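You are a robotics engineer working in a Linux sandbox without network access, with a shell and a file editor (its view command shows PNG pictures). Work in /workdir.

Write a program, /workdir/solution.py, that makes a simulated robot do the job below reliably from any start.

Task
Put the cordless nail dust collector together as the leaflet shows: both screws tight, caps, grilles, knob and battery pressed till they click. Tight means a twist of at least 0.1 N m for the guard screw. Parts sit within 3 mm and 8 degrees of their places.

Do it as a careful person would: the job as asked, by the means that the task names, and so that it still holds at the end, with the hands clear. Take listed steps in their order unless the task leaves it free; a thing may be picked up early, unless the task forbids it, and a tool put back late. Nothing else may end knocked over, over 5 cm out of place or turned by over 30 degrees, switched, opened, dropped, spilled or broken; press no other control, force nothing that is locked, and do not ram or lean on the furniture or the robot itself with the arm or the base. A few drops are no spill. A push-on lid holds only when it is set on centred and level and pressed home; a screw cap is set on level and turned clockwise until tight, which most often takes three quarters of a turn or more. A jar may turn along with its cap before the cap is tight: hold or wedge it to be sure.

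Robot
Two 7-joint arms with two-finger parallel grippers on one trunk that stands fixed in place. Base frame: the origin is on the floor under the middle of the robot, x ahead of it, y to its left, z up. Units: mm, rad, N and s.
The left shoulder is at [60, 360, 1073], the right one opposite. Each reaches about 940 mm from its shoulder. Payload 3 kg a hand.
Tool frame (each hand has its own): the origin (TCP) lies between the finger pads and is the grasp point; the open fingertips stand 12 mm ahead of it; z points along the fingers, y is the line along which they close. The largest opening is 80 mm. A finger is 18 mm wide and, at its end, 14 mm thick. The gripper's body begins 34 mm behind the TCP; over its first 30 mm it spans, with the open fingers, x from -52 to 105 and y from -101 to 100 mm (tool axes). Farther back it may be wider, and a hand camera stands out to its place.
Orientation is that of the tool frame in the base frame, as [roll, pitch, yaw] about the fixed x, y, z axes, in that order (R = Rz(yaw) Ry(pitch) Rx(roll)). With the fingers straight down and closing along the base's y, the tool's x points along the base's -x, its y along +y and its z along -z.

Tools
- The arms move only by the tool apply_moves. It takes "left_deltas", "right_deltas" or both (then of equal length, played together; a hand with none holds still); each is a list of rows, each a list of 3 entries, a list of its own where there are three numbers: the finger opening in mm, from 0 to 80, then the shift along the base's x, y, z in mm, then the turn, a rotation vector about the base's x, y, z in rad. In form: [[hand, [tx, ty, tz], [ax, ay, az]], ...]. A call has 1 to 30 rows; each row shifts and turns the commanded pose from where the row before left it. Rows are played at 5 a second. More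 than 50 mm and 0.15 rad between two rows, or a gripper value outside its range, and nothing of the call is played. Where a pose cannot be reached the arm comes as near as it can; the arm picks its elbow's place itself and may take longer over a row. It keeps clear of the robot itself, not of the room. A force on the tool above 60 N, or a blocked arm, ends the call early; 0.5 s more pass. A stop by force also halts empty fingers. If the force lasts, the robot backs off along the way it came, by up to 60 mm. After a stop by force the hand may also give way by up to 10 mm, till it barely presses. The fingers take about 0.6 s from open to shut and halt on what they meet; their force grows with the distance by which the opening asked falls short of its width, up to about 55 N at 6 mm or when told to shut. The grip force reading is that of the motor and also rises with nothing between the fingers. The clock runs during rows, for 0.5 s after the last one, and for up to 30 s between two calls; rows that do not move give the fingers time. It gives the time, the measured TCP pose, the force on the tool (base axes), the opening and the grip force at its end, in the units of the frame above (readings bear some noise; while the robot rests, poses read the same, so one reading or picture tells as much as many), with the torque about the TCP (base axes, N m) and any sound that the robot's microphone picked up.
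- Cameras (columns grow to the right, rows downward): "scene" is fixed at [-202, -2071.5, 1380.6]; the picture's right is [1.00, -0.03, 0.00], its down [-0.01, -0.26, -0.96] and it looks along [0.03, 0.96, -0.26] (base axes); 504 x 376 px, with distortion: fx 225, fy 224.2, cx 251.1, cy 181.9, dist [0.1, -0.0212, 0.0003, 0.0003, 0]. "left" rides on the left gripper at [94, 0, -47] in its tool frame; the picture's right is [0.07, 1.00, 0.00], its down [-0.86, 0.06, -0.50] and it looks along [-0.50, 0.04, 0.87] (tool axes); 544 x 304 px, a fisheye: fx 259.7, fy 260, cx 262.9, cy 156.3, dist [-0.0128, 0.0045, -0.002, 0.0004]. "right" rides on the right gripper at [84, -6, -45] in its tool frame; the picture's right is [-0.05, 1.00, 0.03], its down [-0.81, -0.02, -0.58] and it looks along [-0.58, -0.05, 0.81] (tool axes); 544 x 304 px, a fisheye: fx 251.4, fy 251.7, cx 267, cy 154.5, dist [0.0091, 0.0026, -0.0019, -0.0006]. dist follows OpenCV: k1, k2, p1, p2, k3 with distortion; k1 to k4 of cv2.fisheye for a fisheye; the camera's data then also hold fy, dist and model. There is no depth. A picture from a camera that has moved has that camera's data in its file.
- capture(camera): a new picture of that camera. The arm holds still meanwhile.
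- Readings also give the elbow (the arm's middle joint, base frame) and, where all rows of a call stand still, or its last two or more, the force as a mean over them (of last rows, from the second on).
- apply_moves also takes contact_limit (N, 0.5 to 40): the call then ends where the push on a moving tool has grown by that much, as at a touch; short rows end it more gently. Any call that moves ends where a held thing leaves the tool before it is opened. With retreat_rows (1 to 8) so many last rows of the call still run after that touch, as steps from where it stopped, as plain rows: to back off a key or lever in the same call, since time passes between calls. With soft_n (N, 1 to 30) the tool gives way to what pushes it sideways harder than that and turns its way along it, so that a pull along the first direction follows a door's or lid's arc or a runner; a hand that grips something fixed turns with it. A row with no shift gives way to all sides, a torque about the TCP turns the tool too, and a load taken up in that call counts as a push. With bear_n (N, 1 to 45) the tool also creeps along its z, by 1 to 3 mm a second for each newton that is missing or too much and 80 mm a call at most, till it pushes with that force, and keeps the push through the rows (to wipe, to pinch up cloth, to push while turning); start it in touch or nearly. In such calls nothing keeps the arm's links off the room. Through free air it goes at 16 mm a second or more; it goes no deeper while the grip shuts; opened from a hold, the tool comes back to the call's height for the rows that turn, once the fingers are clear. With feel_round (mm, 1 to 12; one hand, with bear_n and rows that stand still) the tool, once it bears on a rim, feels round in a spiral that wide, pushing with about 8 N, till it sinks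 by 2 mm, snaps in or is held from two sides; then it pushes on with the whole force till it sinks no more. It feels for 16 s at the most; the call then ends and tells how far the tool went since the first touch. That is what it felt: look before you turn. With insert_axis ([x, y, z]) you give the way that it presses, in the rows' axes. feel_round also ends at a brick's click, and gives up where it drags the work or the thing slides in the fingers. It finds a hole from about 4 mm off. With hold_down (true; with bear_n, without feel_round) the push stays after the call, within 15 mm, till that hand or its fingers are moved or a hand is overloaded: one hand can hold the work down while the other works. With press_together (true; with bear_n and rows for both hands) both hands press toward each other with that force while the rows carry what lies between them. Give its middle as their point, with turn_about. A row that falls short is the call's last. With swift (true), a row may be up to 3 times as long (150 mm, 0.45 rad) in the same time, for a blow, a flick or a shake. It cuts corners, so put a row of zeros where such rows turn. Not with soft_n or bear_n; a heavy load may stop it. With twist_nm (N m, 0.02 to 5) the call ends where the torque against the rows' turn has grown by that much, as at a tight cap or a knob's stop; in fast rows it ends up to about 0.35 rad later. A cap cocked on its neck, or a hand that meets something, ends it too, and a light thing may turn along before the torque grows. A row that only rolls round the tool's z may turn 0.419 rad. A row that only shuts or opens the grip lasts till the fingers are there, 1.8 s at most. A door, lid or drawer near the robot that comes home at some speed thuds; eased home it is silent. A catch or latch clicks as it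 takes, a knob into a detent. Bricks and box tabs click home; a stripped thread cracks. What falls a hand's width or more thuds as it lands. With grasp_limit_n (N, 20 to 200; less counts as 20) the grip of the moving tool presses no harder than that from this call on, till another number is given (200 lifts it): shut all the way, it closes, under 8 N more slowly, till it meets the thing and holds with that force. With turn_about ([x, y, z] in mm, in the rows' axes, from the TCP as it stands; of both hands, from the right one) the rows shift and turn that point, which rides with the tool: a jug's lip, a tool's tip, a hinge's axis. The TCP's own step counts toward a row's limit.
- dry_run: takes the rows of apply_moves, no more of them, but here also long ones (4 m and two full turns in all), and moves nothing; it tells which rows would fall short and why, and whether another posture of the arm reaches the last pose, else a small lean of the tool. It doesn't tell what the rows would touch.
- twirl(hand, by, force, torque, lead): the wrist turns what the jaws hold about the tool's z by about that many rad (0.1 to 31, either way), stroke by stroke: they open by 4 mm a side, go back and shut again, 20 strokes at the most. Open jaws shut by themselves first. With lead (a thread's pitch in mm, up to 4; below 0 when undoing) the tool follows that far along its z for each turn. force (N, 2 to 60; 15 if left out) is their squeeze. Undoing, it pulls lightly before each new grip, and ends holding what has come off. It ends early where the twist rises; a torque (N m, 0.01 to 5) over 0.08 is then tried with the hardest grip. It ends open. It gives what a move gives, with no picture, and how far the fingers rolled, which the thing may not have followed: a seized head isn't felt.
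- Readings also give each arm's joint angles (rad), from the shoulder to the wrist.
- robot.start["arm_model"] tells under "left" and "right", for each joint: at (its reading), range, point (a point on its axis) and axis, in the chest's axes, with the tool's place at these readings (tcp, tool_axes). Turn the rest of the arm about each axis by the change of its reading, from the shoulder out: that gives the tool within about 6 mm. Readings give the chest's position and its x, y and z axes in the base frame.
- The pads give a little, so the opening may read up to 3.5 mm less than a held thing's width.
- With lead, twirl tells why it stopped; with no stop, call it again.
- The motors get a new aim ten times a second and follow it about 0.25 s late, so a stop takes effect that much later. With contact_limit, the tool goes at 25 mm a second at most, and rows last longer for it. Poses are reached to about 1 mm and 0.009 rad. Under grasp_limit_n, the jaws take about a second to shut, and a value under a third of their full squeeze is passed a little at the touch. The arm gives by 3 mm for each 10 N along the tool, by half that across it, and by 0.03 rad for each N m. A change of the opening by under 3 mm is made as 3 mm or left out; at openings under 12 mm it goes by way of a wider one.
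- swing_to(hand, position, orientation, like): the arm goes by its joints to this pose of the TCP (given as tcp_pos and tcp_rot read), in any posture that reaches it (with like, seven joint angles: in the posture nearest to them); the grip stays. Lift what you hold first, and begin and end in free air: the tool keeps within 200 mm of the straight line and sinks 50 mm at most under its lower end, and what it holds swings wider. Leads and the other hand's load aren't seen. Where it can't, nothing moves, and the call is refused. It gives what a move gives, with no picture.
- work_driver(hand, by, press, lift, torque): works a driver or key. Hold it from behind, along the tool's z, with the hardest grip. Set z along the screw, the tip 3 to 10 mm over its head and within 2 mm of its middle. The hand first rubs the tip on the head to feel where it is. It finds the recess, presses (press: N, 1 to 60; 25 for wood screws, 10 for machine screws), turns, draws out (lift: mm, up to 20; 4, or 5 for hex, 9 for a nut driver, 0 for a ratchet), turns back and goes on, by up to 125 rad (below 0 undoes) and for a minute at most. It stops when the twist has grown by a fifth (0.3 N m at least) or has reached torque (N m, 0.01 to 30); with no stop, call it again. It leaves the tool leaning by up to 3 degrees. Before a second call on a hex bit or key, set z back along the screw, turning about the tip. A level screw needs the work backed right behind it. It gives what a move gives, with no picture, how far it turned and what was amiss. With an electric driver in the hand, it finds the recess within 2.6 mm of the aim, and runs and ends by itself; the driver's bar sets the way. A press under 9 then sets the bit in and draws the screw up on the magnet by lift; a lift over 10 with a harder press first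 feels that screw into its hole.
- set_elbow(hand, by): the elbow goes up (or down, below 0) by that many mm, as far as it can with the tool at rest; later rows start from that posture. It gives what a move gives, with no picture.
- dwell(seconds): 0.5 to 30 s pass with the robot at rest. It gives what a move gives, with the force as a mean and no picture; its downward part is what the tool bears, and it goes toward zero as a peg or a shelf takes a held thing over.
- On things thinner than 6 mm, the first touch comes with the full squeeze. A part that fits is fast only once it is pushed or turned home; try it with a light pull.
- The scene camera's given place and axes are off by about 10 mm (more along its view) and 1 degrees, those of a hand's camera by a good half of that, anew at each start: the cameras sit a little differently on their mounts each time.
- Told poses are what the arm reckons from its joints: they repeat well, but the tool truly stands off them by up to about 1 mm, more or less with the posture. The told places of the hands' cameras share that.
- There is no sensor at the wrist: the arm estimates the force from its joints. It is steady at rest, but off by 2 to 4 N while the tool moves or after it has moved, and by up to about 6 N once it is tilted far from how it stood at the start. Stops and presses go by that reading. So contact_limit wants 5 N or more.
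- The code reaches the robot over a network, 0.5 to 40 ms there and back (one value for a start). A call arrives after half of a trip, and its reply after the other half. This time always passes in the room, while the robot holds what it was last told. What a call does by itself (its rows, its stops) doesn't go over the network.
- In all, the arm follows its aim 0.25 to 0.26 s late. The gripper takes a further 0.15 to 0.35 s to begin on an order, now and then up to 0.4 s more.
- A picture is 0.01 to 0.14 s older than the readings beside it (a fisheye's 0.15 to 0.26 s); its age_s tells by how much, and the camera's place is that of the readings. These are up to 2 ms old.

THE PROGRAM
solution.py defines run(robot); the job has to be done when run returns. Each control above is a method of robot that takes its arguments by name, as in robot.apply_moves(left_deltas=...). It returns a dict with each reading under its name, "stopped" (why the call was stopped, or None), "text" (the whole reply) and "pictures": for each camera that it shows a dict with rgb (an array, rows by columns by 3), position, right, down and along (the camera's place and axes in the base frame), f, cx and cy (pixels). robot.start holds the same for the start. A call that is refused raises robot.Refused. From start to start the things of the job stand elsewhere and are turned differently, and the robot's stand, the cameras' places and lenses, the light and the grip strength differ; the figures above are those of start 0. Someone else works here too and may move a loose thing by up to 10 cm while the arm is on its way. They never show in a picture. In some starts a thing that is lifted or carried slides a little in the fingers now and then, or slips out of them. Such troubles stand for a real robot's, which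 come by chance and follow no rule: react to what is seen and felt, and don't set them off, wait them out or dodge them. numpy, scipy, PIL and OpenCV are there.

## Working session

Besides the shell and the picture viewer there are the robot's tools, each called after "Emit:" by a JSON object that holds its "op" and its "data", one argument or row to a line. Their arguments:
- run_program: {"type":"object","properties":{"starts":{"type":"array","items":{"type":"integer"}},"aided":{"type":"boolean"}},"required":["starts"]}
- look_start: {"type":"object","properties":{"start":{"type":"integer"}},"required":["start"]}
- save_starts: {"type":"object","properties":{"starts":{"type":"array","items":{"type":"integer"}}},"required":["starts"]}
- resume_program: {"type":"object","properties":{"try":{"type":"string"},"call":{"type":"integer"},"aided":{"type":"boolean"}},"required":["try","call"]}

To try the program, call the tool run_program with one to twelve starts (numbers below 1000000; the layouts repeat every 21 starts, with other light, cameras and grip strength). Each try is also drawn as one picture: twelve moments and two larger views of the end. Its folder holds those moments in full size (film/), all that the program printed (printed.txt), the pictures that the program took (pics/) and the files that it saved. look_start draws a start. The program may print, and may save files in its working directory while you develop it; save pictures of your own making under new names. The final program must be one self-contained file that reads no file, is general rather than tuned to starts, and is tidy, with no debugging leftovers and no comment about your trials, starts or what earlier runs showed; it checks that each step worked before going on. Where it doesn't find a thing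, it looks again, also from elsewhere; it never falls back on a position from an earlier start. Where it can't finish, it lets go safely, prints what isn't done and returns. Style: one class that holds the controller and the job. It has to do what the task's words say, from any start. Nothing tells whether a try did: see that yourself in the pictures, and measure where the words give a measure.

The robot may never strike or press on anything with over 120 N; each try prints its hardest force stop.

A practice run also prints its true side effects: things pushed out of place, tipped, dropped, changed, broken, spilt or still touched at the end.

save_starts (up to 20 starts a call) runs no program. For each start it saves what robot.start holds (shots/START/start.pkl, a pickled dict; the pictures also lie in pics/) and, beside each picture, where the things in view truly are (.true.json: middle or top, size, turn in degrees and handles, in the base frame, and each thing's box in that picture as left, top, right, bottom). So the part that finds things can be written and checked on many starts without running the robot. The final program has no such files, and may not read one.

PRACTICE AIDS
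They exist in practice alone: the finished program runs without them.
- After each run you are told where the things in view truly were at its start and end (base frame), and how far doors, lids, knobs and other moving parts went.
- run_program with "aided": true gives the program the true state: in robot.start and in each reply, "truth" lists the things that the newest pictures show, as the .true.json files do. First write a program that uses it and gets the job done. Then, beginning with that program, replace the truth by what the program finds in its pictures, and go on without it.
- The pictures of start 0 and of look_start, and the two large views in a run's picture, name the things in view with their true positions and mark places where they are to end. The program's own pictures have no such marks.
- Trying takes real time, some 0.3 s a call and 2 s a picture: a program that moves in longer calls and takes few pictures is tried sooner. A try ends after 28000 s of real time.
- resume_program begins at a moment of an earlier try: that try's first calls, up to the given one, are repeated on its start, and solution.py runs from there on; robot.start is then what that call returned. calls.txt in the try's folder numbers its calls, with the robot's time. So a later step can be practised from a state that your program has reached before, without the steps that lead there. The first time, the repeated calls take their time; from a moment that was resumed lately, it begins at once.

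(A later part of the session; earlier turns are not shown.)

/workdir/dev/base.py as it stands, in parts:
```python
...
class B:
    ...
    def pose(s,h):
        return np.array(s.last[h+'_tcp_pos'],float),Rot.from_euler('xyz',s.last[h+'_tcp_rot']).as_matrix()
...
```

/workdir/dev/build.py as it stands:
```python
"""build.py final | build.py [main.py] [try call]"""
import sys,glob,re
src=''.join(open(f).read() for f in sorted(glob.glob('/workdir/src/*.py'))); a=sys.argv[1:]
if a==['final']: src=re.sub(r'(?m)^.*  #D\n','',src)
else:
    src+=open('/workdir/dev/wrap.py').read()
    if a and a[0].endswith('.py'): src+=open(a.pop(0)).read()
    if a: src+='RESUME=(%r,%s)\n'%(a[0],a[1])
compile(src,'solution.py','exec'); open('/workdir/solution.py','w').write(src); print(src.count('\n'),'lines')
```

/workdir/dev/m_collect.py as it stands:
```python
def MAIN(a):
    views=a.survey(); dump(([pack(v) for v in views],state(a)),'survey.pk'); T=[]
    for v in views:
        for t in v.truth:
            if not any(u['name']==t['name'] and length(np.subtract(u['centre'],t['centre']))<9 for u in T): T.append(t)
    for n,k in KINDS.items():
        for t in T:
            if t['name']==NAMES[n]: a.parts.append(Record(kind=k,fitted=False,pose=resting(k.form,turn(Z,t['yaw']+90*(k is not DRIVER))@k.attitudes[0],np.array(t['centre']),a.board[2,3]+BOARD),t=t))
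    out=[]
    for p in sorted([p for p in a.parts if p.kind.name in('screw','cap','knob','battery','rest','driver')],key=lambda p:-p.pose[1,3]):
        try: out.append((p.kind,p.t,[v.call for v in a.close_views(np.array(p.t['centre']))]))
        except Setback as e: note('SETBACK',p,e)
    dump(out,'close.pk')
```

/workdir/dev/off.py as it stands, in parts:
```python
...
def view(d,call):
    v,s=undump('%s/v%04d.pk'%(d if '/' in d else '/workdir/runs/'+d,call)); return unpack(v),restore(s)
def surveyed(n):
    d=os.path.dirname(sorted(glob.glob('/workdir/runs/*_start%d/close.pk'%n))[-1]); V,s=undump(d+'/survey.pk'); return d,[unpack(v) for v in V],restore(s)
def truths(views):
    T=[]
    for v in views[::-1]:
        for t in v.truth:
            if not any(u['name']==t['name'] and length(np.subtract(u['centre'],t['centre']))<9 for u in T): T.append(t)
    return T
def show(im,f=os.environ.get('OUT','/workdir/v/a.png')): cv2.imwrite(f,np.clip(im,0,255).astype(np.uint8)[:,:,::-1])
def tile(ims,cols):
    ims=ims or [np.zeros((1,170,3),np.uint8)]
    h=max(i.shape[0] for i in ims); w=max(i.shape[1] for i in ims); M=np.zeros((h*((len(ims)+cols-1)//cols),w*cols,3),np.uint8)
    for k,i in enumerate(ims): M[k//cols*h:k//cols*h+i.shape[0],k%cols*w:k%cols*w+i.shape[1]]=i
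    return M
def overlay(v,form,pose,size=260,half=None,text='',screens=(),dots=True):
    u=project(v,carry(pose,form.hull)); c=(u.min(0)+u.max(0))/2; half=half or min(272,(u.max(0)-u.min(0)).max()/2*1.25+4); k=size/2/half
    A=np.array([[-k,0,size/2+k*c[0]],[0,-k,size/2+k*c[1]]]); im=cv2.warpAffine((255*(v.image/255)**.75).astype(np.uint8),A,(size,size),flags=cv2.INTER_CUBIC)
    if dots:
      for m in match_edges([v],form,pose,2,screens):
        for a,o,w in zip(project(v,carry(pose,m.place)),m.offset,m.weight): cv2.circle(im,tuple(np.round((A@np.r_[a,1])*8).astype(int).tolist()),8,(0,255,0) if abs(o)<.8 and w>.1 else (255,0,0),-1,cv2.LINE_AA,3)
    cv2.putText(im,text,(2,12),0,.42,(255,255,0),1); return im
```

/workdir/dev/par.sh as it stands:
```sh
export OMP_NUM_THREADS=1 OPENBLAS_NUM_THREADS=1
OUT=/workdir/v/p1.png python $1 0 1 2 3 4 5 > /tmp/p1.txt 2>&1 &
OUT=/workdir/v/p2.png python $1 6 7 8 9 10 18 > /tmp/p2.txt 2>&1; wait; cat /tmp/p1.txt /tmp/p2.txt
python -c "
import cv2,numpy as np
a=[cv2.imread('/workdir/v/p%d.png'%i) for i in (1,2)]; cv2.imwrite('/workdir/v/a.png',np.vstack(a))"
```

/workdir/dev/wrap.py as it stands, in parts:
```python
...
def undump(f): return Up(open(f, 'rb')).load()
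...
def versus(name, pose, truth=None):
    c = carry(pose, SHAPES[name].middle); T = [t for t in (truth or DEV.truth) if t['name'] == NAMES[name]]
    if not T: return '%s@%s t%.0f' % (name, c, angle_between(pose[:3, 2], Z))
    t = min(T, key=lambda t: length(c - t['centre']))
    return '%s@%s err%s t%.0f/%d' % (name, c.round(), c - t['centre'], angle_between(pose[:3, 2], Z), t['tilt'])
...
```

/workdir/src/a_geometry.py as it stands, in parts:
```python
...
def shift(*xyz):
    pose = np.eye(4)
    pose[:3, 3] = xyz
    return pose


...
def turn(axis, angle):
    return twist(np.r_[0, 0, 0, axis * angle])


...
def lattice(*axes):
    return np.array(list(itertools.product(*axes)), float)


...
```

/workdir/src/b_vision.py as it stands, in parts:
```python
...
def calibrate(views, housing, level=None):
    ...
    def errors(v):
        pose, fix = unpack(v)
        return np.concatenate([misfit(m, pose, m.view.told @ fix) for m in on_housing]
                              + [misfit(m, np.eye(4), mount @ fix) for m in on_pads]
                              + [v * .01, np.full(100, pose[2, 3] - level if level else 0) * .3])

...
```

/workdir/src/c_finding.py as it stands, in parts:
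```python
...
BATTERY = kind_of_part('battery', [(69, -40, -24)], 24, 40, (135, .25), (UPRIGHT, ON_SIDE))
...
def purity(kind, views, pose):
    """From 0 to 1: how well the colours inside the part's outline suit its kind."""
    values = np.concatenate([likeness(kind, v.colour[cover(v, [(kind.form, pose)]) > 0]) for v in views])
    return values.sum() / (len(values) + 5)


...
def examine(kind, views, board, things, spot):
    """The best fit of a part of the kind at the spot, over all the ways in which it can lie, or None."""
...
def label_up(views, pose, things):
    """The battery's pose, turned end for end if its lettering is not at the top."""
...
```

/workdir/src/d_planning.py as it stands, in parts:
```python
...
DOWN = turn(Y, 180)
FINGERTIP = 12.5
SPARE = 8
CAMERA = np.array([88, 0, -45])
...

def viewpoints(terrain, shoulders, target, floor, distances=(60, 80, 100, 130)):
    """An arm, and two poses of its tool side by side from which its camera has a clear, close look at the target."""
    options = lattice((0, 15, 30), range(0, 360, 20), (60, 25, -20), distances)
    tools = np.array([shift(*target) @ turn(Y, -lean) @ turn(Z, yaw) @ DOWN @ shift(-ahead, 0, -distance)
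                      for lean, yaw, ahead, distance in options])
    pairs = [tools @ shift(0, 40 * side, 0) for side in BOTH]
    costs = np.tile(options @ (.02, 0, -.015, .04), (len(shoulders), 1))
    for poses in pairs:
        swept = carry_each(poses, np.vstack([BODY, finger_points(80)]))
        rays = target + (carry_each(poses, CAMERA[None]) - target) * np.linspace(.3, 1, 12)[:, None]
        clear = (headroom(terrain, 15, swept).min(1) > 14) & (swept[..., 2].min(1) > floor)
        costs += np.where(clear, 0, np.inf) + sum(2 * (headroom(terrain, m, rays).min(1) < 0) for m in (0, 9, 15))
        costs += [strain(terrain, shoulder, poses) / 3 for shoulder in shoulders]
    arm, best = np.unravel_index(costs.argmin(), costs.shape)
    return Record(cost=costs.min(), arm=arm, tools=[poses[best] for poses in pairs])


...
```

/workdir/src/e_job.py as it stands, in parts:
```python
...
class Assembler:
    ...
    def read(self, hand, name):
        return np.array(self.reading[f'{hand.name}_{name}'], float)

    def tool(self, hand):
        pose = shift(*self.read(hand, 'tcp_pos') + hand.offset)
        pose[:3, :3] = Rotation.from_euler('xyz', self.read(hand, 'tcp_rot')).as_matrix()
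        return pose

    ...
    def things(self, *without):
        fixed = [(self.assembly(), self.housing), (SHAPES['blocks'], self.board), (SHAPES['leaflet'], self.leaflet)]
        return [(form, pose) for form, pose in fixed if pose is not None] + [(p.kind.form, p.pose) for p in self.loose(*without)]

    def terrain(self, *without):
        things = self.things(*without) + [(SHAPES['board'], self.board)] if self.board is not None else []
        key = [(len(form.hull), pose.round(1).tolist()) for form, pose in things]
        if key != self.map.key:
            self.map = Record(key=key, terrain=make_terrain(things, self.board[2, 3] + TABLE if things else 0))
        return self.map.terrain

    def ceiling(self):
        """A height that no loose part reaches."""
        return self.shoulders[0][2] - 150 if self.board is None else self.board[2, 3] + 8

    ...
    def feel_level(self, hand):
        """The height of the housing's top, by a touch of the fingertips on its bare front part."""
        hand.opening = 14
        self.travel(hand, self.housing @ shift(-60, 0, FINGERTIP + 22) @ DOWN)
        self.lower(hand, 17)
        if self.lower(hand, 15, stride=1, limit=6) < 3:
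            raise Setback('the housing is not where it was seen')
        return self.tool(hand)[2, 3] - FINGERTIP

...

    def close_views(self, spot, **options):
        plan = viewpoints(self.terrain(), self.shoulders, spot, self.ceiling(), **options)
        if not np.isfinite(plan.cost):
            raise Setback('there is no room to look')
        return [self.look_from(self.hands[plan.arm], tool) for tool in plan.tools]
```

```bash
cd /workdir && head -c 3800 runs/028_start15/log.txt; grep -v '^  ' runs/028_start4/log.txt; grep -h 'reach\|swing' runs/028*/log.txt
```

```text
  1 l n11 t3/2 [ 500.4  470.2 1080.5] F [0. 0. 0.] M-0.12 w80.0/0 
  2 r n6 t5/3 [ 560.2 -129.9 1057.8] F [ 0.  0. -1.] M0.04 w80.0/0 
#3 overview 0.86 [768.  -29.5 766.9]
  4 r n7 t9/10 [ 613.  -195.3 1016.6] F [ 0.  0. -1.] M0.23 w80.0/0 
  6 r n10 t12/12 [ 707.  -397.1  921.7] F [ 0. -0. -2.] M0.04 w80.0/0 
  8 r n10 t14/15 [ 683.3 -147.4  901.7] F [ 0. -1. -2.] M0.00 w80.0/0 
  10 r n18 t18/18 [773.  -82.4 896.6] F [ 0.  1. -2.] M0.04 w80.0/0 
  12 r n16 t22/22 [ 859.7 -131.5  896.6] F [1. 1. 0.] M-0.18 w80.0/0 
  14 r n10 t25/24 [ 869.6 -381.3  911.6] F [-0.  0. -1.] M0.28 w80.0/0 
#15 calibrated right housing@[769. -28. 748.] err[-0.8 -0.2 -1.4] t0/0
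  16 r n28 t37/39 [709.  -33.3 795.9] F [ 0.  0. -2.] M-0.08 w13.7/0 
  17 r n4 t38/40 [709.6 -33.1 779.9] F [ 0. -0. -1.] M-0.11 w13.7/0 conta=8 
  18 r n16 t41/46 [709.4 -33.3 776.2] F [ 0.  1. -1.] M-0.11 w13.7/0 conta=6 TOUCH9
#18 felt right housing@[769. -28. 748.] err[-0.8 -0.2 -1.3] t0/0
  19 r n19 t50/60 [ 498.8 -470.1 1080.2] F [ 1. -0.  0.] M0.12 w13.7/0 
  20 l n14 t54/63 [ 585.6  104.8 1012.8] F [-0. -0. -0.] M-0.08 w80.0/0 
  22 l n10 t56/65 [639.8 320.9 918.6] F [-0. -1.  0.] M-0.06 w80.0/0 
  24 l n10 t59/68 [663.8  71.8 897.9] F [-0.  1.  0.] M-0.14 w80.0/0 
  26 l n18 t63/72 [756.   28.6 894.3] F [ 0.  0. -0.] M0.00 w80.0/0 
  28 l n16 t66/76 [839.8  88.5 893.7] F [-0. -1.  2.] M0.21 w80.0/0 
  30 l n10 t69/78 [801.6 335.9 909. ] F [-0. -1.  0.] M0.18 w80.0/0 
#31 calibrated left housing@[769. -28. 747.] err[-1.3 -0.4 -1.9] t0/0
  32 l n28 t81/92 [708.1 -33.4 798.2] F [ 1. -0.  1.] M0.06 w13.7/0 
  33 l n4 t82/93 [708.7 -33.2 781.9] F [ 1. -0. -0.] M0.16 w13.7/0 conta=8 
  34 l n16 t85/98 [708.8 -33.7 776.2] F [1. 0. 1.] M0.02 w13.7/0 conta=6 TOUCH11
#34 felt left housing@[769. -28. 747.] err[-1.3 -0.4 -1.5] t0/0
#34 leaflet [191.1  32.9 -48.3]
  35 l n29 t97/127 [617.6  70.1 786.4] F [ 1. -1.  1.] M0.17 w80.0/0 
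  37 l n6 t99/129 [590.1 144.8 787.2] F [1. 0. 1.] M-0.02 w80.0/0 
  39 l n11 t102/132 [795.5  84.  807.4] F [ 0. -0.  1.] M0.01 w80.0/0 
  41 l n6 t104/134 [794.9 164.4 807.9] F [-1. -0.  1.] M0.09 w80.0/0 
  43 l n22 t109/139 [656.9  12.8 799.2] F [-0.  0.  2.] M-0.05 w80.0/0 
  45 l n6 t111/141 [587.2 -27.1 798.6] F [ 2. -1.  0.] M-0.03 w80.0/0 
  47 l n18 t115/145 [ 499.2  469.8 1080.1] F [ 0. -0.  0.] M-0.05 w80.0/0 
  48 r n14 t119/148 [ 697.6 -259.3  798. ] F [ 1.  0. -1.] M0.00 w80.0/0 
  50 r n6 t121/150 [ 749.8 -320.1  798.1] F [ 1.  2. -2.] M0.13 w80.0/0 
  52 r n10 t124/153 [ 684.7 -184.6  786.8] F [ 1. -0. -1.] M-0.14 w80.0/0 
  54 r n6 t125/155 [ 763.1 -199.3  786.6] F [-0. -1. -2.] M-0.09 w80.0/0 
  56 r n13 t129/158 [ 745.3 -289.   805.3] F [ 0. -2. -0.] M0.03 w80.0/0 
  58 r n6 t130/161 [ 796.7 -227.8  804.8] F [ 2. -2. -2.] M0.09 w80.0/0 
  60 r n8 t133/163 [ 679.8 -294.8  790.5] F [ 1. -0. -2.] M0.04 w80.0/0 
  62 r n6 t134/165 [ 748.6 -255.6  789.4] F [ 0. -0. -2.] M0.14 w80.0/0 
  64 r n20 t139/170 [ 774.2 -304.9  787.3] F [1. 0. 1.] M0.13 w80.0/0 
  66 r n6 t141/172 [ 802.5 -380.   787.1] F [-0. -0. -1.] M0.04 w80.0/0 
#3 overview 0.86 [ 730.2 -137.2  785.2]
#15 calibrated right housing@[ 733.7 -133.   764.5] t0
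#18 felt right housing@[ 733.7 -133.1  764.8] t0
#31 calibrated left housing@[ 734. -132.  766.] err[ 1.3 -0.  -0.5] t0/0
#34 felt left housing@[ 734. -132.  766.] err[ 1.2 -0.  -0.3] t0/0
#34 leaflet [188.4 -61.9 -47.6]
```

```bash
cd /workdir && cat > dev/t17.py <<'E'
exec(open('/workdir/dev/off.py').read())
ims=[]; only=os.environ.get('K','screw cap knob battery rest driver').split()
for n in map(int,sys.argv[1:]):
    d,V,a=surveyed(n); fixed=a.things()
    for kind,t,calls in undump(d+'/close.pk'):
        if kind.name not in only: continue
        vs=[view(d,c)[0] for c in calls]; t0=time.time(); f=examine(kind,vs,a.board,fixed,t['centre']+np.array([3,-3,0]))
        if kind is BATTERY: f.pose=label_up(vs,f.pose,fixed)
        print(n,versus(kind.name,f.pose,truths(vs)),'s%.2f e%.0f p%.2f %.1fs'%(f.share,f.evidence,purity(kind,vs,f.pose),time.time()-t0))
        ims+=[overlay(v,kind.form,f.pose,170,text='%d'%n) for v in vs]
show(tile(ims,8))
E
python3 dev/t17.py 4 15
```

```text
4 cap@[728. 239. 742.] err[-0.46 -0.85 -1.71] t0/0 s0.81 e30 p0.94 0.1s
4 rest@[583. 197. 753.] err[-0.26 -1.27 -3.1 ] t2/0 s0.87 e43 p0.96 1.3s
4 knob@[882. -40. 746.] err[ 0.16 -1.41 -1.17] t0/0 s0.63 e25 p1.00 0.1s
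4 cap@[575. -87. 742.] err[ 0.24 -0.64 -1.78] t0/0 s0.84 e36 p0.93 0.1s
4 driver@[ 603. -414.  751.] err[ 0.34  4.07 -4.49] t87/0 s0.50 e41 p0.30 0.2s
4 screw@[ 673. -418.  742.] err[ 0.01 -0.64 -1.75] t74/74 s0.40 e10 p1.00 0.2s
4 battery@[ 726. -436.  748.] err[-0.03 -0.76 -1.08] t89/90 s0.84 e46 p0.91 0.2s
4 screw@[ 676. -454.  742.] err[-0.6  -0.87 -1.76] t74/74 s0.38 e8 p1.00 0.2s
15 cap@[661. 127. 725.] err[-0.48 -0.48 -1.72] t0/0 s0.77 e31 p0.93 0.1s
15 cap@[880. 125. 725.] err[ 0.25  0.55 -1.78] t0/0 s0.73 e24 p0.90 0.1s
15 rest@[593.  45. 736.] err[-0.45  0.47 -2.71] t1/0 s0.86 e52 p0.96 2.1s
15 driver@[ 677. -323.  732.] err[-1.37  4.63 -5.91] t87/0 s0.57 e62 p0.38 0.3s
15 screw@[ 713. -251.  725.] err[-0.91  0.26 -1.6 ] t74/74 s0.37 e8 p0.99 0.2s
15 battery@[ 816. -296.  744.] err[-1.26  0.53 -1.37] t0/0 s0.84 e76 p0.90 0.3s
15 knob@[ 743. -326.  729.] err[-0.56  0.64 -1.45] t0/0 s0.67 e32 p1.00 0.1s
15 screw@[ 731. -363.  725.] err[-0.51 -0.39 -1.91] t74/74 s0.50 e19 p0.99 0.2s
```

View /workdir/v/a.png

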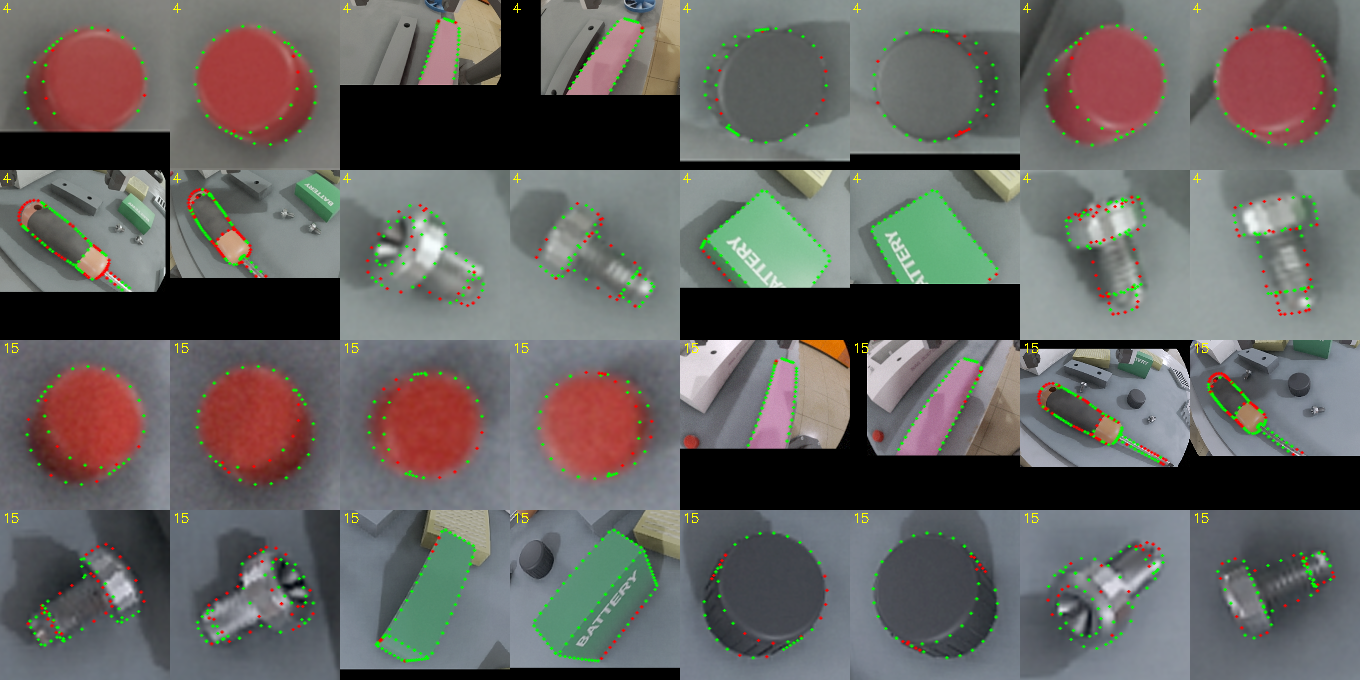

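```bash
cd /workdir && python3 - <<'E'
p='src/d_planning.py'; s=open(p).read()
s=s.replace('''def viewpoints(terrain, shoulders, target, floor, distances=(60, 80, 100, 130)):''','''def viewpoints(terrain, shoulders, target, radius, floor):''')
s=s.replace('''    options = lattice((0, 15, 30), range(0, 360, 20), (60, 25, -20), distances)
    tools = np.array([shift(*target) @ turn(Y, -lean) @ turn(Z, yaw) @ DOWN @ shift(-ahead, 0, -distance)
                      for lean, yaw, ahead, distance in options])
''','''    options = lattice((0, 15, 30), range(0, 360, 20), (.42, .65, .95), np.array([90, 110, 130, 160]) + .8 * radius)
    tools = np.array([shift(*target) @ turn(Y, -lean) @ turn(Z, yaw) @ DOWN @ shift(*distance * (slant * X - Z) - CAMERA)
                      for lean, yaw, slant, distance in options])
''').replace("options @ (.02, 0, -.015, .04)","options @ (.02, 0, 1.5, .04)")
open(p,'w').write(s)
p='src/e_job.py'; s=open(p).read()
s=s.replace('''close_views(self, spot, **options):
        plan = viewpoints(self.terrain(), self.shoulders, spot, self.ceiling(), **options)''','''close_views(self, spot, radius):
        plan = viewpoints(self.terrain(), self.shoulders, spot, radius, self.ceiling())''')
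s=s.replace("return self.tool(hand)[2, 3] - FINGERTIP","return self.tool(hand)[2, 3] - REACH")
open(p,'w').write(s)
p='src/d_planning.py'; s=open(p).read()
s=s.replace("FINGERTIP = 12.5\n","REACH, FINGERTIP = 12, 12.5\n"); open(p,'w').write(s)
p='src/b_vision.py'; s=open(p).read()
s=s.replace("np.full(100, pose[2, 3] - level if level else 0) * .3","np.full(3000, pose[2, 3] - level if level else 0) * .3"); open(p,'w').write(s)
E
sed -i "s/a.close_views(np.array(p.t\['centre'\]))/a.close_views(np.array(p.t['centre']),p.kind.form.radius)/" dev/m_collect.py; python3 dev/build.py dev/m_collect.py
```

```text
1173 lines
```

Emit:
{"op": "run_program", "data": {
  "starts": [0,1,2,3,5,6,7,13,16,20],
  "aided": true
}}

```text
start 0: the program ran to its end; ended at 93 s after 35 calls; force stops 0; side effects: none; picture: runs/029_start0/film.png
truly, at the start (base frame, mm): fan guard middle [845.0, 91.0, 743.0], turned -101.0 degrees; fan wheel middle [699.0, 218.0, 740.0], turned 81.0 degrees; filter cartridge middle [785.0, -404.0, 741.0], turned -28.0 degrees; fan wheel middle [740.0, 46.0, 740.0], turned 20.0 degrees; filter cartridge middle [693.0, -510.0, 741.0], turned 131.0 degrees; wrist rest middle [561.0, 174.0, 736.0], turned -99.0 degrees; hub cap middle [604.0, 52.0, 736.0], turned 11.0 degrees; filter grille middle [790.0, -662.0, 735.0], turned -99.0 degrees; hub cap middle [590.0, -63.0, 736.0], turned 50.0 degrees; guard screw middle [776.0, -599.0, 735.0], turned -29.0 degrees; filter grille middle [694.0, -634.0, 736.0], turned -125.0 degrees; speed knob middle [760.0, -548.0, 739.0], turned 26.0 degrees; battery pack middle [573.0, -247.0, 741.0], turned 74.0 degrees; cross screwdriver middle [589.0, -491.0, 746.0], turned -94.0 degrees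; dust collector housing middle [730.0, -210.0, 757.0], turned -94.0 degrees; dust collector board middle [725.0, -210.0, 733.0], turned -94.0 degrees
truly, at the end (base frame, mm): fan guard middle [845.0, 91.0, 743.0], turned -101.0 degrees; fan wheel middle [699.0, 218.0, 740.0], turned 81.0 degrees; filter cartridge middle [785.0, -404.0, 741.0], turned -28.0 degrees; fan wheel middle [740.0, 46.0, 740.0], turned 20.0 degrees; filter cartridge middle [693.0, -510.0, 741.0], turned 131.0 degrees; wrist rest middle [561.0, 174.0, 736.0], turned -99.0 degrees; hub cap middle [604.0, 52.0, 736.0], turned 11.0 degrees; guard screw middle [833.0, -326.0, 735.0], turned 128.0 degrees; filter grille middle [790.0, -662.0, 735.0], turned -99.0 degrees; hub cap middle [590.0, -63.0, 736.0], turned 50.0 degrees; filter grille middle [694.0, -634.0, 736.0], turned -125.0 degrees; speed knob middle [760.0, -548.0, 739.0], turned 26.0 degrees; battery pack middle [573.0, -247.0, 741.0], turned 74.0 degrees; dust collector housing middle [730.0, -210.0, 757.0], turned -94.0 degrees; dust collector board middle [725.0, -210.0, 733.0], turned -94.0 degrees; cross screwdriver middle [589.0, -491.0, 746.0], turned -94.0 degrees
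v) for v in views],state(a)),'survey.pk'); T=[]
  File "solution.py", line 1073, in survey
    self.housing, hand.correction = calibrate(own, self.housing, self.feel_level(hand))
                                                                 ~~~~~~~~~~~~~~~^^^^^^
  File "solution.py", line 1059, in feel_level
    self.travel(hand, self.housing @ shift(-60, 0, FINGERTIP + 22) @ DOWN)
    ~~~~~~~~~~~^^^^^^^^^^^^^^^^^^^^^^^^^^^^^^^^^^^^^^^^^^^^^^^^^^^^^^^^^^^
  File "solution.py", line 997, in travel
    raise Setback('the arm does not get there')
<run_path>.Setback: the arm does not get there

sim 93 real 133 cpu 20 calls 35

start 1: the program ran to its end; ended at 138 s after 67 calls; force stops 0; side effects: none; picture: runs/029_start1/film.png
truly, at the start (base frame, mm): fan guard middle [860.0, 271.0, 750.0], turned -123.0 degrees; fan wheel middle [556.0, 253.0, 747.0], turned 111.0 degrees; filter cartridge middle [757.0, -220.0, 748.0], turned -153.0 degrees; fan wheel middle [683.0, 238.0, 747.0], turned -47.0 degrees; filter cartridge middle [855.0, -329.0, 748.0], turned -129.0 degrees; wrist rest middle [607.0, 134.0, 755.0], turned -14.0 degrees; hub cap middle [846.0, 79.0, 743.0], turned -95.0 degrees; guard screw middle [602.0, -141.0, 743.0], turned -53.0 degrees; filter grille middle [824.0, -488.0, 742.0], turned -156.0 degrees; hub cap middle [692.0, 327.0, 743.0], turned 121.0 degrees; guard screw middle [525.0, -63.0, 730.0], turned -62.0 degrees; filter grille middle [700.0, -453.0, 744.0], turned 2.0 degrees; speed knob middle [668.0, -312.0, 746.0], turned -41.0 degrees; battery pack middle [841.0, -163.0, 748.0], turned -99.0 degrees; dust collector housing middle [717.0, -41.0, 765.0], turned -89.0 degrees; dust collector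 board middle [712.0, -41.0, 740.0], turned -89.0 degrees
truly, at the end (base frame, mm): fan wheel middle [556.0, 253.0, 747.0], turned 111.0 degrees; filter cartridge middle [757.0, -220.0, 748.0], turned -153.0 degrees; fan wheel middle [683.0, 238.0, 747.0], turned -47.0 degrees; filter cartridge middle [855.0, -329.0, 748.0], turned -129.0 degrees; wrist rest middle [607.0, 134.0, 755.0], turned -14.0 degrees; guard screw middle [603.0, -141.0, 742.0], turned -13.0 degrees; filter grille middle [824.0, -488.0, 742.0], turned -156.0 degrees; hub cap middle [692.0, 327.0, 743.0], turned 121.0 degrees; guard screw middle [525.0, -63.0, 730.0], turned -62.0 degrees; filter grille middle [700.0, -453.0, 744.0], turned 2.0 degrees; speed knob middle [668.0, -312.0, 746.0], turned -41.0 degrees; battery pack middle [841.0, -163.0, 748.0], turned -99.0 degrees; cross screwdriver middle [600.0, -332.0, 754.0], turned -89.0 degrees; dust collector housing middle [717.0, -41.0, 765.0], turned -89.0 degrees; dust collector board middle [712.0, -41.0, 740.0], turned -89.0 degrees; dust collector leaflet middle [1017.0, -36.0, 859.0], turned -84.0 degrees
sim 138 real 174 cpu 24 calls 67

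start 2: the program ran to its end; ended at 135 s after 67 calls; force stops 0; side effects: none; picture: runs/029_start2/film.png
truly, at the start (base frame, mm): fan guard middle [912.0, 234.0, 745.0], turned 89.0 degrees; fan wheel middle [752.0, 214.0, 742.0], turned -79.0 degrees; filter cartridge middle [805.0, -314.0, 742.0], turned 156.0 degrees; fan wheel middle [593.0, 6.0, 742.0], turned -178.0 degrees; filter cartridge middle [790.0, -474.0, 742.0], turned 145.0 degrees; wrist rest middle [683.0, 131.0, 751.0], turned -172.0 degrees; hub cap middle [564.0, -121.0, 726.0], turned -45.0 degrees; guard screw middle [870.0, -424.0, 737.0], turned -136.0 degrees; filter grille middle [835.0, -567.0, 738.0], turned 40.0 degrees; hub cap middle [847.0, 227.0, 738.0], turned -51.0 degrees; guard screw middle [648.0, -272.0, 737.0], turned -160.0 degrees; filter grille middle [662.0, -511.0, 738.0], turned 46.0 degrees; speed knob middle [570.0, -257.0, 741.0], turned -154.0 degrees; battery pack middle [709.0, -409.0, 756.0], turned 40.0 degrees; dust collector housing middle [747.0, -127.0, 759.0], turned -96.0 degrees; cross screwdriver middle [598.0, -403.0, 748.0], turned -96.0 degrees
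truly, at the end (base frame, mm): fan guard middle [912.0, 234.0, 745.0], turned 89.0 degrees; filter cartridge middle [805.0, -314.0, 742.0], turned 156.0 degrees; fan wheel middle [593.0, 6.0, 742.0], turned -178.0 degrees; filter cartridge middle [790.0, -474.0, 742.0], turned 145.0 degrees; wrist rest middle [683.0, 131.0, 751.0], turned -172.0 degrees; hub cap middle [564.0, -121.0, 726.0], turned -45.0 degrees; guard screw middle [870.0, -424.0, 737.0], turned -136.0 degrees; filter grille middle [835.0, -567.0, 738.0], turned 40.0 degrees; guard screw middle [648.0, -272.0, 737.0], turned -160.0 degrees; filter grille middle [662.0, -511.0, 738.0], turned 46.0 degrees; speed knob middle [570.0, -257.0, 741.0], turned -154.0 degrees; battery pack middle [709.0, -409.0, 756.0], turned 40.0 degrees; dust collector leaflet middle [1038.0, -205.0, 853.0], turned -92.0 degrees; cross screwdriver middle [598.0, -403.0, 748.0], turned -96.0 degrees; dust collector housing middle [747.0, -127.0, 759.0], turned -96.0 degrees; dust collector board middle [742.0, -126.0, 735.0], turned -96.0 degrees
sim 135 real 201 cpu 27 calls 67

start 3: the program ran to its end; ended at 172 s after 73 calls; force stops 0; side effects: none; picture: runs/029_start3/film.png
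truly, at the start (base frame, mm): fan guard middle [829.0, 135.0, 749.0], turned 89.0 degrees; fan wheel middle [708.0, 255.0, 746.0], turned -27.0 degrees; filter cartridge middle [816.0, -457.0, 747.0], turned -66.0 degrees; fan wheel middle [731.0, 170.0, 746.0], turned 7.0 degrees; filter cartridge middle [670.0, -454.0, 747.0], turned -174.0 degrees; wrist rest middle [623.0, 182.0, 756.0], turned 125.0 degrees; hub cap middle [582.0, 73.0, 742.0], turned -62.0 degrees; filter grille middle [888.0, -542.0, 743.0], turned -93.0 degrees; hub cap middle [635.0, -303.0, 742.0], turned -128.0 degrees; guard screw middle [584.0, -81.0, 742.0], turned -7.0 degrees; filter grille middle [808.0, -337.0, 743.0], turned -125.0 degrees; speed knob middle [583.0, -50.0, 745.0], turned -144.0 degrees; battery pack middle [588.0, -261.0, 747.0], turned 166.0 degrees; cross screwdriver middle [611.0, -434.0, 753.0], turned -90.0 degrees; dust collector housing middle [731.0, -144.0, 764.0], turned -90.0 degrees; dust collector board middle [726.0, -144.0, 739.0], turned -90.0 degrees
truly, at the end (base frame, mm): fan guard middle [829.0, 135.0, 749.0], turned 89.0 degrees; fan wheel middle [708.0, 255.0, 746.0], turned -27.0 degrees; filter cartridge middle [816.0, -457.0, 747.0], turned -66.0 degrees; fan wheel middle [731.0, 170.0, 746.0], turned 7.0 degrees; filter cartridge middle [670.0, -454.0, 747.0], turned -174.0 degrees; wrist rest middle [623.0, 182.0, 756.0], turned 125.0 degrees; hub cap middle [582.0, 73.0, 742.0], turned -62.0 degrees; filter grille middle [888.0, -542.0, 743.0], turned -93.0 degrees; hub cap middle [635.0, -303.0, 742.0], turned -128.0 degrees; guard screw middle [584.0, -82.0, 741.0], turned -47.0 degrees; filter grille middle [808.0, -337.0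, 743.0], turned -125.0 degrees; speed knob middle [583.0, -50.0, 745.0], turned -144.0 degrees; battery pack middle [588.0, -261.0, 747.0], turned 166.0 degrees; cross screwdriver middle [611.0, -434.0, 753.0], turned -90.0 degrees; dust collector housing middle [731.0, -144.0, 764.0], turned -90.0 degrees; dust collector board middle [726.0, -144.0, 739.0], turned -90.0 degrees
sim 172 real 241 cpu 28 calls 73

start 5: the program ran to its end; ended at 149 s after 67 calls; force stops 0; side effects: none; picture: runs/029_start5/film.png
truly, at the start (base frame, mm): fan guard middle [858.0, 258.0, 752.0], turned -177.0 degrees; fan wheel middle [678.0, 312.0, 749.0], turned -41.0 degrees; filter cartridge middle [851.0, -279.0, 750.0], turned -143.0 degrees; fan wheel middle [721.0, 169.0, 749.0], turned -64.0 degrees; filter cartridge middle [884.0, -379.0, 750.0], turned -143.0 degrees; wrist rest middle [609.0, 205.0, 759.0], turned 128.0 degrees; hub cap middle [781.0, 90.0, 745.0], turned 175.0 degrees; filter grille middle [902.0, -491.0, 746.0], turned 89.0 degrees; hub cap middle [550.0, 219.0, 745.0], turned -138.0 degrees; filter grille middle [775.0, -459.0, 746.0], turned -37.0 degrees; speed knob middle [614.0, -189.0, 748.0], turned 161.0 degrees; battery pack middle [772.0, -341.0, 750.0], turned 138.0 degrees; cross screwdriver middle [651.0, -381.0, 756.0], turned -85.0 degrees; dust collector housing middle [745.0, -82.0, 767.0], turned -85.0 degrees; dust collector board middle [740.0, -82.0, 742.0], turned -85.0 degrees
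truly, at the end (base frame, mm): fan guard middle [858.0, 258.0, 752.0], turned -177.0 degrees; fan wheel middle [678.0, 312.0, 749.0], turned -41.0 degrees; filter cartridge middle [851.0, -279.0, 750.0], turned -143.0 degrees; fan wheel middle [721.0, 169.0, 749.0], turned -64.0 degrees; filter cartridge middle [884.0, -379.0, 750.0], turned -143.0 degrees; wrist rest middle [609.0, 205.0, 759.0], turned 128.0 degrees; hub cap middle [781.0, 90.0, 745.0], turned 175.0 degrees; guard screw middle [816.0, -224.0, 745.0], turned -145.0 degrees; filter grille middle [902.0, -491.0, 746.0], turned 89.0 degrees; guard screw middle [872.0, -118.0, 745.0], turned -42.0 degrees; filter grille middle [775.0, -459.0, 746.0], turned -37.0 degrees; speed knob middle [614.0, -189.0, 748.0], turned 161.0 degrees; battery pack middle [772.0, -341.0, 750.0], turned 138.0 degrees; cross screwdriver middle [651.0, -381.0, 756.0], turned -85.0 degrees; dust collector housing middle [745.0, -82.0, 767.0], turned -85.0 degrees; dust collector board middle [740.0, -82.0, 742.0], turned -85.0 degrees
sim 149 real 225 cpu 28 calls 67

start 6: the program ran to its end; ended at 159 s after 71 calls; force stops 0; side effects: none; picture: runs/029_start6/film.png
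truly, at the start (base frame, mm): fan guard middle [797.0, 142.0, 752.0], turned 85.0 degrees; fan wheel middle [717.0, 307.0, 749.0], turned 20.0 degrees; filter cartridge middle [808.0, -310.0, 750.0], turned -176.0 degrees; fan wheel middle [561.0, 3.0, 749.0], turned -66.0 degrees; filter cartridge middle [787.0, -422.0, 750.0], turned -79.0 degrees; wrist rest middle [563.0, 181.0, 757.0], turned 94.0 degrees; filter grille middle [817.0, -501.0, 746.0], turned -96.0 degrees; hub cap middle [577.0, -184.0, 745.0], turned -154.0 degrees; guard screw middle [743.0, -513.0, 744.0], turned -2.0 degrees; filter grille middle [698.0, -564.0, 746.0], turned 49.0 degrees; speed knob middle [720.0, -316.0, 748.0], turned 159.0 degrees; battery pack middle [786.0, -565.0, 750.0], turned 164.0 degrees; cross screwdriver middle [587.0, -417.0, 756.0], turned -91.0 degrees; dust collector housing middle [714.0, -130.0, 767.0], turned -91.0 degrees; dust collector board middle [709.0, -130.0, 742.0], turned -91.0 degrees
truly, at the end (base frame, mm): fan guard middle [797.0, 142.0, 752.0], turned 85.0 degrees; fan wheel middle [717.0, 307.0, 749.0], turned 20.0 degrees; filter cartridge middle [808.0, -310.0, 750.0], turned -176.0 degrees; fan wheel middle [561.0, 3.0, 749.0], turned -66.0 degrees; filter cartridge middle [787.0, -422.0, 750.0], turned -79.0 degrees; wrist rest middle [563.0, 181.0, 757.0], turned 94.0 degrees; filter grille middle [817.0, -501.0, 746.0], turned -96.0 degrees; hub cap middle [577.0, -184.0, 745.0], turned -154.0 degrees; guard screw middle [743.0, -514.0, 744.0], turned -42.0 degrees; filter grille middle [698.0, -564.0, 746.0], turned 49.0 degrees; speed knob middle [721.0, -316.0, 748.0], turned 159.0 degrees; battery pack middle [786.0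, -565.0, 750.0], turned 164.0 degrees; cross screwdriver middle [587.0, -417.0, 756.0], turned -91.0 degrees; dust collector housing middle [714.0, -130.0, 767.0], turned -91.0 degrees; dust collector board middle [709.0, -130.0, 742.0], turned -91.0 degrees
sim 159 real 206 cpu 27 calls 71

start 7: the program ran to its end; ended at 138 s after 67 calls; force stops 0; side effects: none; picture: runs/029_start7/film.png
truly, at the start (base frame, mm): fan guard middle [829.0, 283.0, 742.0], turned 128.0 degrees; fan wheel middle [688.0, 317.0, 739.0], turned -173.0 degrees; filter cartridge middle [838.0, -253.0, 740.0], turned -109.0 degrees; fan wheel middle [707.0, 224.0, 739.0], turned 7.0 degrees; filter cartridge middle [812.0, -385.0, 740.0], turned -34.0 degrees; wrist rest middle [549.0, 248.0, 741.0], turned 101.0 degrees; hub cap middle [599.0, -27.0, 735.0], turned -106.0 degrees; guard screw middle [588.0, -90.0, 734.0], turned 50.0 degrees; filter grille middle [813.0, -481.0, 735.0], turned -85.0 degrees; hub cap middle [702.0, 88.0, 735.0], turned 120.0 degrees; filter grille middle [692.0, -457.0, 735.0], turned -8.0 degrees; speed knob middle [641.0, -392.0, 738.0], turned 106.0 degrees; battery pack middle [584.0, -210.0, 740.0], turned -180.0 degrees; cross screwdriver middle [602.0, -369.0, 745.0], turned -90.0 degrees; dust collector housing middle [723.0, -80.0, 756.0], turned -90.0 degrees; dust collector board middle [718.0, -80.0, 732.0], turned -90.0 degrees
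truly, at the end (base frame, mm): fan guard middle [829.0, 283.0, 742.0], turned 128.0 degrees; fan wheel middle [688.0, 317.0, 739.0], turned -173.0 degrees; filter cartridge middle [838.0, -253.0, 740.0], turned -109.0 degrees; fan wheel middle [707.0, 224.0, 739.0], turned 7.0 degrees; filter cartridge middle [812.0, -385.0, 740.0], turned -34.0 degrees; wrist rest middle [549.0, 248.0, 741.0], turned 101.0 degrees; hub cap middle [599.0, -27.0, 735.0], turned -106.0 degrees; guard screw middle [588.0, -90.0, 734.0], turned 50.0 degrees; filter grille middle [813.0, -481.0, 735.0], turned -85.0 degrees; hub cap middle [702.0, 88.0, 735.0], turned 120.0 degrees; filter grille middle [692.0, -457.0, 735.0], turned -8.0 degrees; speed knob middle [732.0, -393.0, 738.0], turned 107.0 degrees; battery pack middle [584.0, -210.0, 740.0], turned -180.0 degrees; cross screwdriver middle [602.0, -369.0, 745.0], turned -90.0 degrees; dust collector housing middle [723.0, -80.0, 756.0], turned -90.0 degrees; dust collector board middle [718.0, -80.0, 732.0], turned -90.0 degrees
sim 138 real 223 cpu 28 calls 67

start 13: the program ran to its end; ended at 143 s after 67 calls; force stops 0; side effects: none; picture: runs/029_start13/film.png
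truly, at the start (base frame, mm): fan guard middle [837.0, 154.0, 747.0], turned 84.0 degrees; fan wheel middle [738.0, 253.0, 744.0], turned -129.0 degrees; filter cartridge middle [749.0, -376.0, 745.0], turned -72.0 degrees; fan wheel middle [721.0, 66.0, 744.0], turned 98.0 degrees; filter cartridge middle [857.0, -438.0, 745.0], turned 30.0 degrees; wrist rest middle [649.0, 179.0, 753.0], turned -25.0 degrees; hub cap middle [610.0, 155.0, 740.0], turned -151.0 degrees; guard screw middle [818.0, -478.0, 739.0], turned 67.0 degrees; filter grille middle [799.0, -550.0, 740.0], turned 109.0 degrees; hub cap middle [635.0, 1.0, 740.0], turned 153.0 degrees; guard screw middle [871.0, -541.0, 739.0], turned 41.0 degrees; filter grille middle [694.0, -523.0, 740.0], turned -109.0 degrees; speed knob middle [587.0, -148.0, 743.0], turned -9.0 degrees; battery pack middle [872.0, -108.0, 745.0], turned 101.0 degrees; cross screwdriver middle [604.0, -412.0, 750.0], turned -93.0 degrees; dust collector housing middle [740.0, -129.0, 761.0], turned -93.0 degrees
truly, at the end (base frame, mm): fan guard middle [837.0, 154.0, 747.0], turned 84.0 degrees; filter cartridge middle [749.0, -376.0, 745.0], turned -72.0 degrees; fan wheel middle [721.0, 66.0, 744.0], turned 98.0 degrees; filter cartridge middle [832.0, -345.0, 745.0], turned 30.0 degrees; wrist rest middle [649.0, 179.0, 753.0], turned -25.0 degrees; hub cap middle [610.0, 155.0, 740.0], turned -151.0 degrees; guard screw middle [818.0, -478.0, 739.0], turned 67.0 degrees; filter grille middle [799.0, -550.0, 740.0], turned 109.0 degrees; hub cap middle [635.0, 1.0, 740.0], turned 153.0 degrees; guard screw middle [871.0, -541.0, 739.0], turned 41.0 degrees; filter grille middle [694.0, -523.0, 740.0], turned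 -109.0 degrees; speed knob middle [587.0, -148.0, 743.0], turned -9.0 degrees; cross screwdriver middle [604.0, -412.0, 750.0], turned -93.0 degrees
sim 143 real 222 cpu 29 calls 67

start 16: the program ran to its end; ended at 140 s after 68 calls; force stops 0; side effects: none; picture: runs/029_start16/film.png
truly, at the start (base frame, mm): fan guard middle [855.0, 283.0, 748.0], turned 97.0 degrees; fan wheel middle [731.0, 404.0, 745.0], turned -52.0 degrees; filter cartridge middle [843.0, -203.0, 746.0], turned -68.0 degrees; fan wheel middle [736.0, 267.0, 745.0], turned -62.0 degrees; filter cartridge middle [604.0, -126.0, 746.0], turned 20.0 degrees; wrist rest middle [625.0, 377.0, 751.0], turned -91.0 degrees; hub cap middle [552.0, 160.0, 729.0], turned -180.0 degrees; filter grille middle [888.0, -436.0, 739.0], turned 150.0 degrees; hub cap middle [610.0, 126.0, 741.0], turned -157.0 degrees; guard screw middle [774.0, -300.0, 741.0], turned 82.0 degrees; filter grille middle [855.0, -322.0, 742.0], turned -160.0 degrees; speed knob middle [674.0, -327.0, 744.0], turned -32.0 degrees; battery pack middle [791.0, -390.0, 746.0], turned -80.0 degrees; cross screwdriver middle [611.0, -305.0, 752.0], turned -92.0 degrees; dust collector housing middle [743.0, -20.0, 763.0], turned -92.0 degrees; dust collector board middle [738.0, -20.0, 738.0], turned -92.0 degrees
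truly, at the end (base frame, mm): fan guard middle [855.0, 283.0, 748.0], turned 97.0 degrees; filter cartridge middle [843.0, -203.0, 746.0], turned -68.0 degrees; fan wheel middle [736.0, 267.0, 745.0], turned -62.0 degrees; filter cartridge middle [604.0, -126.0, 746.0], turned 20.0 degrees; wrist rest middle [625.0, 377.0, 751.0], turned -91.0 degrees; hub cap middle [552.0, 160.0, 729.0], turned -180.0 degrees; guard screw middle [870.0, -5.0, 741.0], turned -17.0 degrees; filter grille middle [888.0, -437.0, 739.0], turned 150.0 degrees; hub cap middle [610.0, 126.0, 741.0], turned -157.0 degrees; guard screw middle [774.0, -300.0, 741.0], turned 82.0 degrees; filter grille middle [855.0, -322.0, 742.0], turned -160.0 degrees; speed knob middle [674.0, -327.0, 744.0], turned -32.0 degrees; battery pack middle [791.0, -390.0, 746.0], turned -80.0 degrees; cross screwdriver middle [611.0, -305.0, 752.0], turned -92.0 degrees; dust collector housing middle [743.0, -20.0, 763.0], turned -92.0 degrees; dust collector board middle [738.0, -20.0, 738.0], turned -92.0 degrees
sim 140 real 189 cpu 26 calls 68

start 20: the program ran to its end; ended at 141 s after 67 calls; force stops 0; side effects: none; picture: runs/029_start20/film.png
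truly, at the start (base frame, mm): fan guard middle [846.0, 268.0, 749.0], turned -95.0 degrees; fan wheel middle [722.0, 360.0, 746.0], turned 143.0 degrees; filter cartridge middle [861.0, -244.0, 747.0], turned -84.0 degrees; fan wheel middle [672.0, 190.0, 746.0], turned 52.0 degrees; filter cartridge middle [847.0, -347.0, 747.0], turned 42.0 degrees; wrist rest middle [609.0, 49.0, 754.0], turned 86.0 degrees; hub cap middle [560.0, 42.0, 730.0], turned -137.0 degrees; filter grille middle [832.0, -479.0, 743.0], turned 142.0 degrees; hub cap middle [537.0, 244.0, 730.0], turned 78.0 degrees; guard screw middle [553.0, -34.0, 729.0], turned -156.0 degrees; filter grille middle [727.0, -453.0, 743.0], turned 162.0 degrees; speed knob middle [876.0, -121.0, 745.0], turned -24.0 degrees; battery pack middle [736.0, -344.0, 747.0], turned -78.0 degrees; dust collector housing middle [746.0, -53.0, 764.0], turned -87.0 degrees; cross screwdriver middle [642.0, -349.0, 752.0], turned -87.0 degrees; dust collector board middle [741.0, -53.0, 739.0], turned -87.0 degrees
truly, at the end (base frame, mm): fan guard middle [846.0, 268.0, 749.0], turned -95.0 degrees; fan wheel middle [722.0, 360.0, 746.0], turned 143.0 degrees; filter cartridge middle [861.0, -244.0, 747.0], turned -84.0 degrees; fan wheel middle [672.0, 190.0, 746.0], turned 52.0 degrees; filter cartridge middle [847.0, -347.0, 747.0], turned 42.0 degrees; wrist rest middle [609.0, 49.0, 754.0], turned 86.0 degrees; hub cap middle [560.0, 42.0, 730.0], turned -137.0 degrees; guard screw middle [867.0, -33.0, 741.0], turned -114.0 degrees; filter grille middle [832.0, -479.0, 743.0], turned 142.0 degrees; hub cap middle [537.0, 244.0, 730.0], turned 78.0 degrees; guard screw middle [553.0, -34.0, 729.0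], turned -156.0 degrees; filter grille middle [727.0, -453.0, 743.0], turned 162.0 degrees; speed knob middle [876.0, -121.0, 745.0], turned -24.0 degrees; battery pack middle [736.0, -344.0, 747.0], turned -78.0 degrees; cross screwdriver middle [642.0, -349.0, 752.0], turned -87.0 degrees; dust collector housing middle [746.0, -53.0, 764.0], turned -87.0 degrees
sim 141 real 210 cpu 28 calls 67
```

```bash
cd /workdir && grep -h -B1 -A1 'swing' runs/029_start[36]/log.txt | cut -c1-330; grep -h 'felt\|calibrated' runs/029*/log.txt | sed 's/housing@.*err//; s/t0.*//; s/#[0-9]* //; s/calibrated//' | paste - - - - | cut -c1-170; sed -i 's/0 1 2 3 4 5 >/1 2 3 4 5 6 >/; s/6 7 8 9 10 18 >/7 13 15 16 20 >/' dev/par.sh; K="screw" bash dev/par.sh dev/t17.py | cut -d@ -f2 | sed 's/.*err//' | paste - -
```

```text
 right [-0.3 -0.6 -1.3] 	felt right [-0.3 -0.8  0.1] 	 left [ 0.3 -0.5 -1.2] 	 right [-0.5  0.5 -1.6] 
felt right [-0.5  0.4 -0.1] 	 left [ 0.5 -0.  -1.6] 	felt left [ 0.4 -0.   0.3] 	 right [-0.2  0.5 -0.8] 
felt right [-0.2  0.3  0.4] 	 left [ 0.5  0.5 -1.1] 	felt left [0.4 0.6 0.7] 	 right [ 0.2 -0.1 -1.4] 
felt right [ 0.1 -0.3 -0.1] 	 left [ 0.7  0.4 -1.3] 	felt left [0.6 0.6 0.4] 	 right housing@[ 746.8 -127.   757.7] 
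felt right housing@[ 746.6 -127.2  759.3] 	 left [ 1.2  0.9 -1.7] 	felt left [1.3 1.  0.3] 	 right housing@[746.2 -52.8 761.4] 
felt right housing@[746.2 -53.  762.6] 	 left [-0.7 -0.5 -1.6] 	felt left [-0.8 -0.3 -0.3] 	 right [-0.1 -0.2 -1.7] 
felt right [-0.2 -0.4 -0.1] 	 left [ 0.4 -0.1 -1.4] 	felt left [0.4 0.2 0.5] 	 right housing@[745.7 -82.2 765.3] 
felt right housing@[745.6 -82.4 767. ] 	 left [ 0.2 -1.  -0.8] 	felt left [ 0.1 -0.9  0.3] 	 right [ 0.8 -0.2 -1.7] 
felt right [ 0.8 -0.6 -0.2] 	 left housing@[ 713.6 -130.7  764.2] 	felt left housing@[ 713.7 -130.5  766.4] 	 right [ 0.5  0.9 -0.2] 
felt right [0.5 0.8 0.5] 	 left [ 1.1  0.9 -0.8] 	felt left [0.9 1.  1.1] 	
[-1.07 -2.24  0.14] t74/74 s0.32 e3 p1.00 0.3s	[-0.7   3.44 -0.64] t74/74 s0.38 e7 p0.99 0.2s
[-1.83 -1.46  0.24] t74/74 s0.32 e2 p0.99 0.2s	[-0.78 -0.48 -0.6 ] t74/74 s0.32 e3 p0.99 0.3s
[-0.87  0.    0.21] t74/74 s0.43 e13 p0.99 0.2s	[-2.86 -2.54  3.52] t180/74 s0.38 e6 p0.98 0.2s
[ 0.01 -0.64 -1.75] t74/74 s0.40 e10 p1.00 0.2s	[-0.6  -0.87 -1.76] t74/74 s0.38 e8 p1.00 0.2s
[ 0.32 -0.71 -1.49] t74/74 s0.43 e9 p0.99 0.2s	[-0.1  -0.42 -0.67] t74/74 s0.36 e6 p1.00 0.2s
[-1.52  4.62  0.31] t74/74 s0.37 e6 p0.99 0.4s	[-0.1  -0.96 -0.16] t74/74 s0.44 e15 p1.00 0.2s
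[ 0.57  0.41 -0.18] t74/74 s0.32 e3 p0.99 0.2s	[-0.35  1.54  0.58] t74/74 s0.32 e2 p0.99 0.2s
[-2.98  1.28 -0.58] t74/74 s0.28 e-1 p1.00 0.2s	[-0.93  0.14 -0.76] t74/74 s0.39 e8 p1.00 0.3s
[-0.91  0.26 -1.6 ] t74/74 s0.37 e8 p0.99 0.2s	[-0.51 -0.39 -1.91] t74/74 s0.50 e19 p0.99 0.2s
[-3.15 -0.89 -0.56] t74/74 s0.39 e6 p0.99 0.2s	[-0.96  0.37 -1.11] t74/74 s0.50 e18 p1.00 0.2s
[ 5.21 -2.88 11.01] t74/74 s0.36 e7 p0.99 0.3s	[ 2.34  2.09 -0.59] t74/74 s0.37 e6 p0.99 0.2s
```

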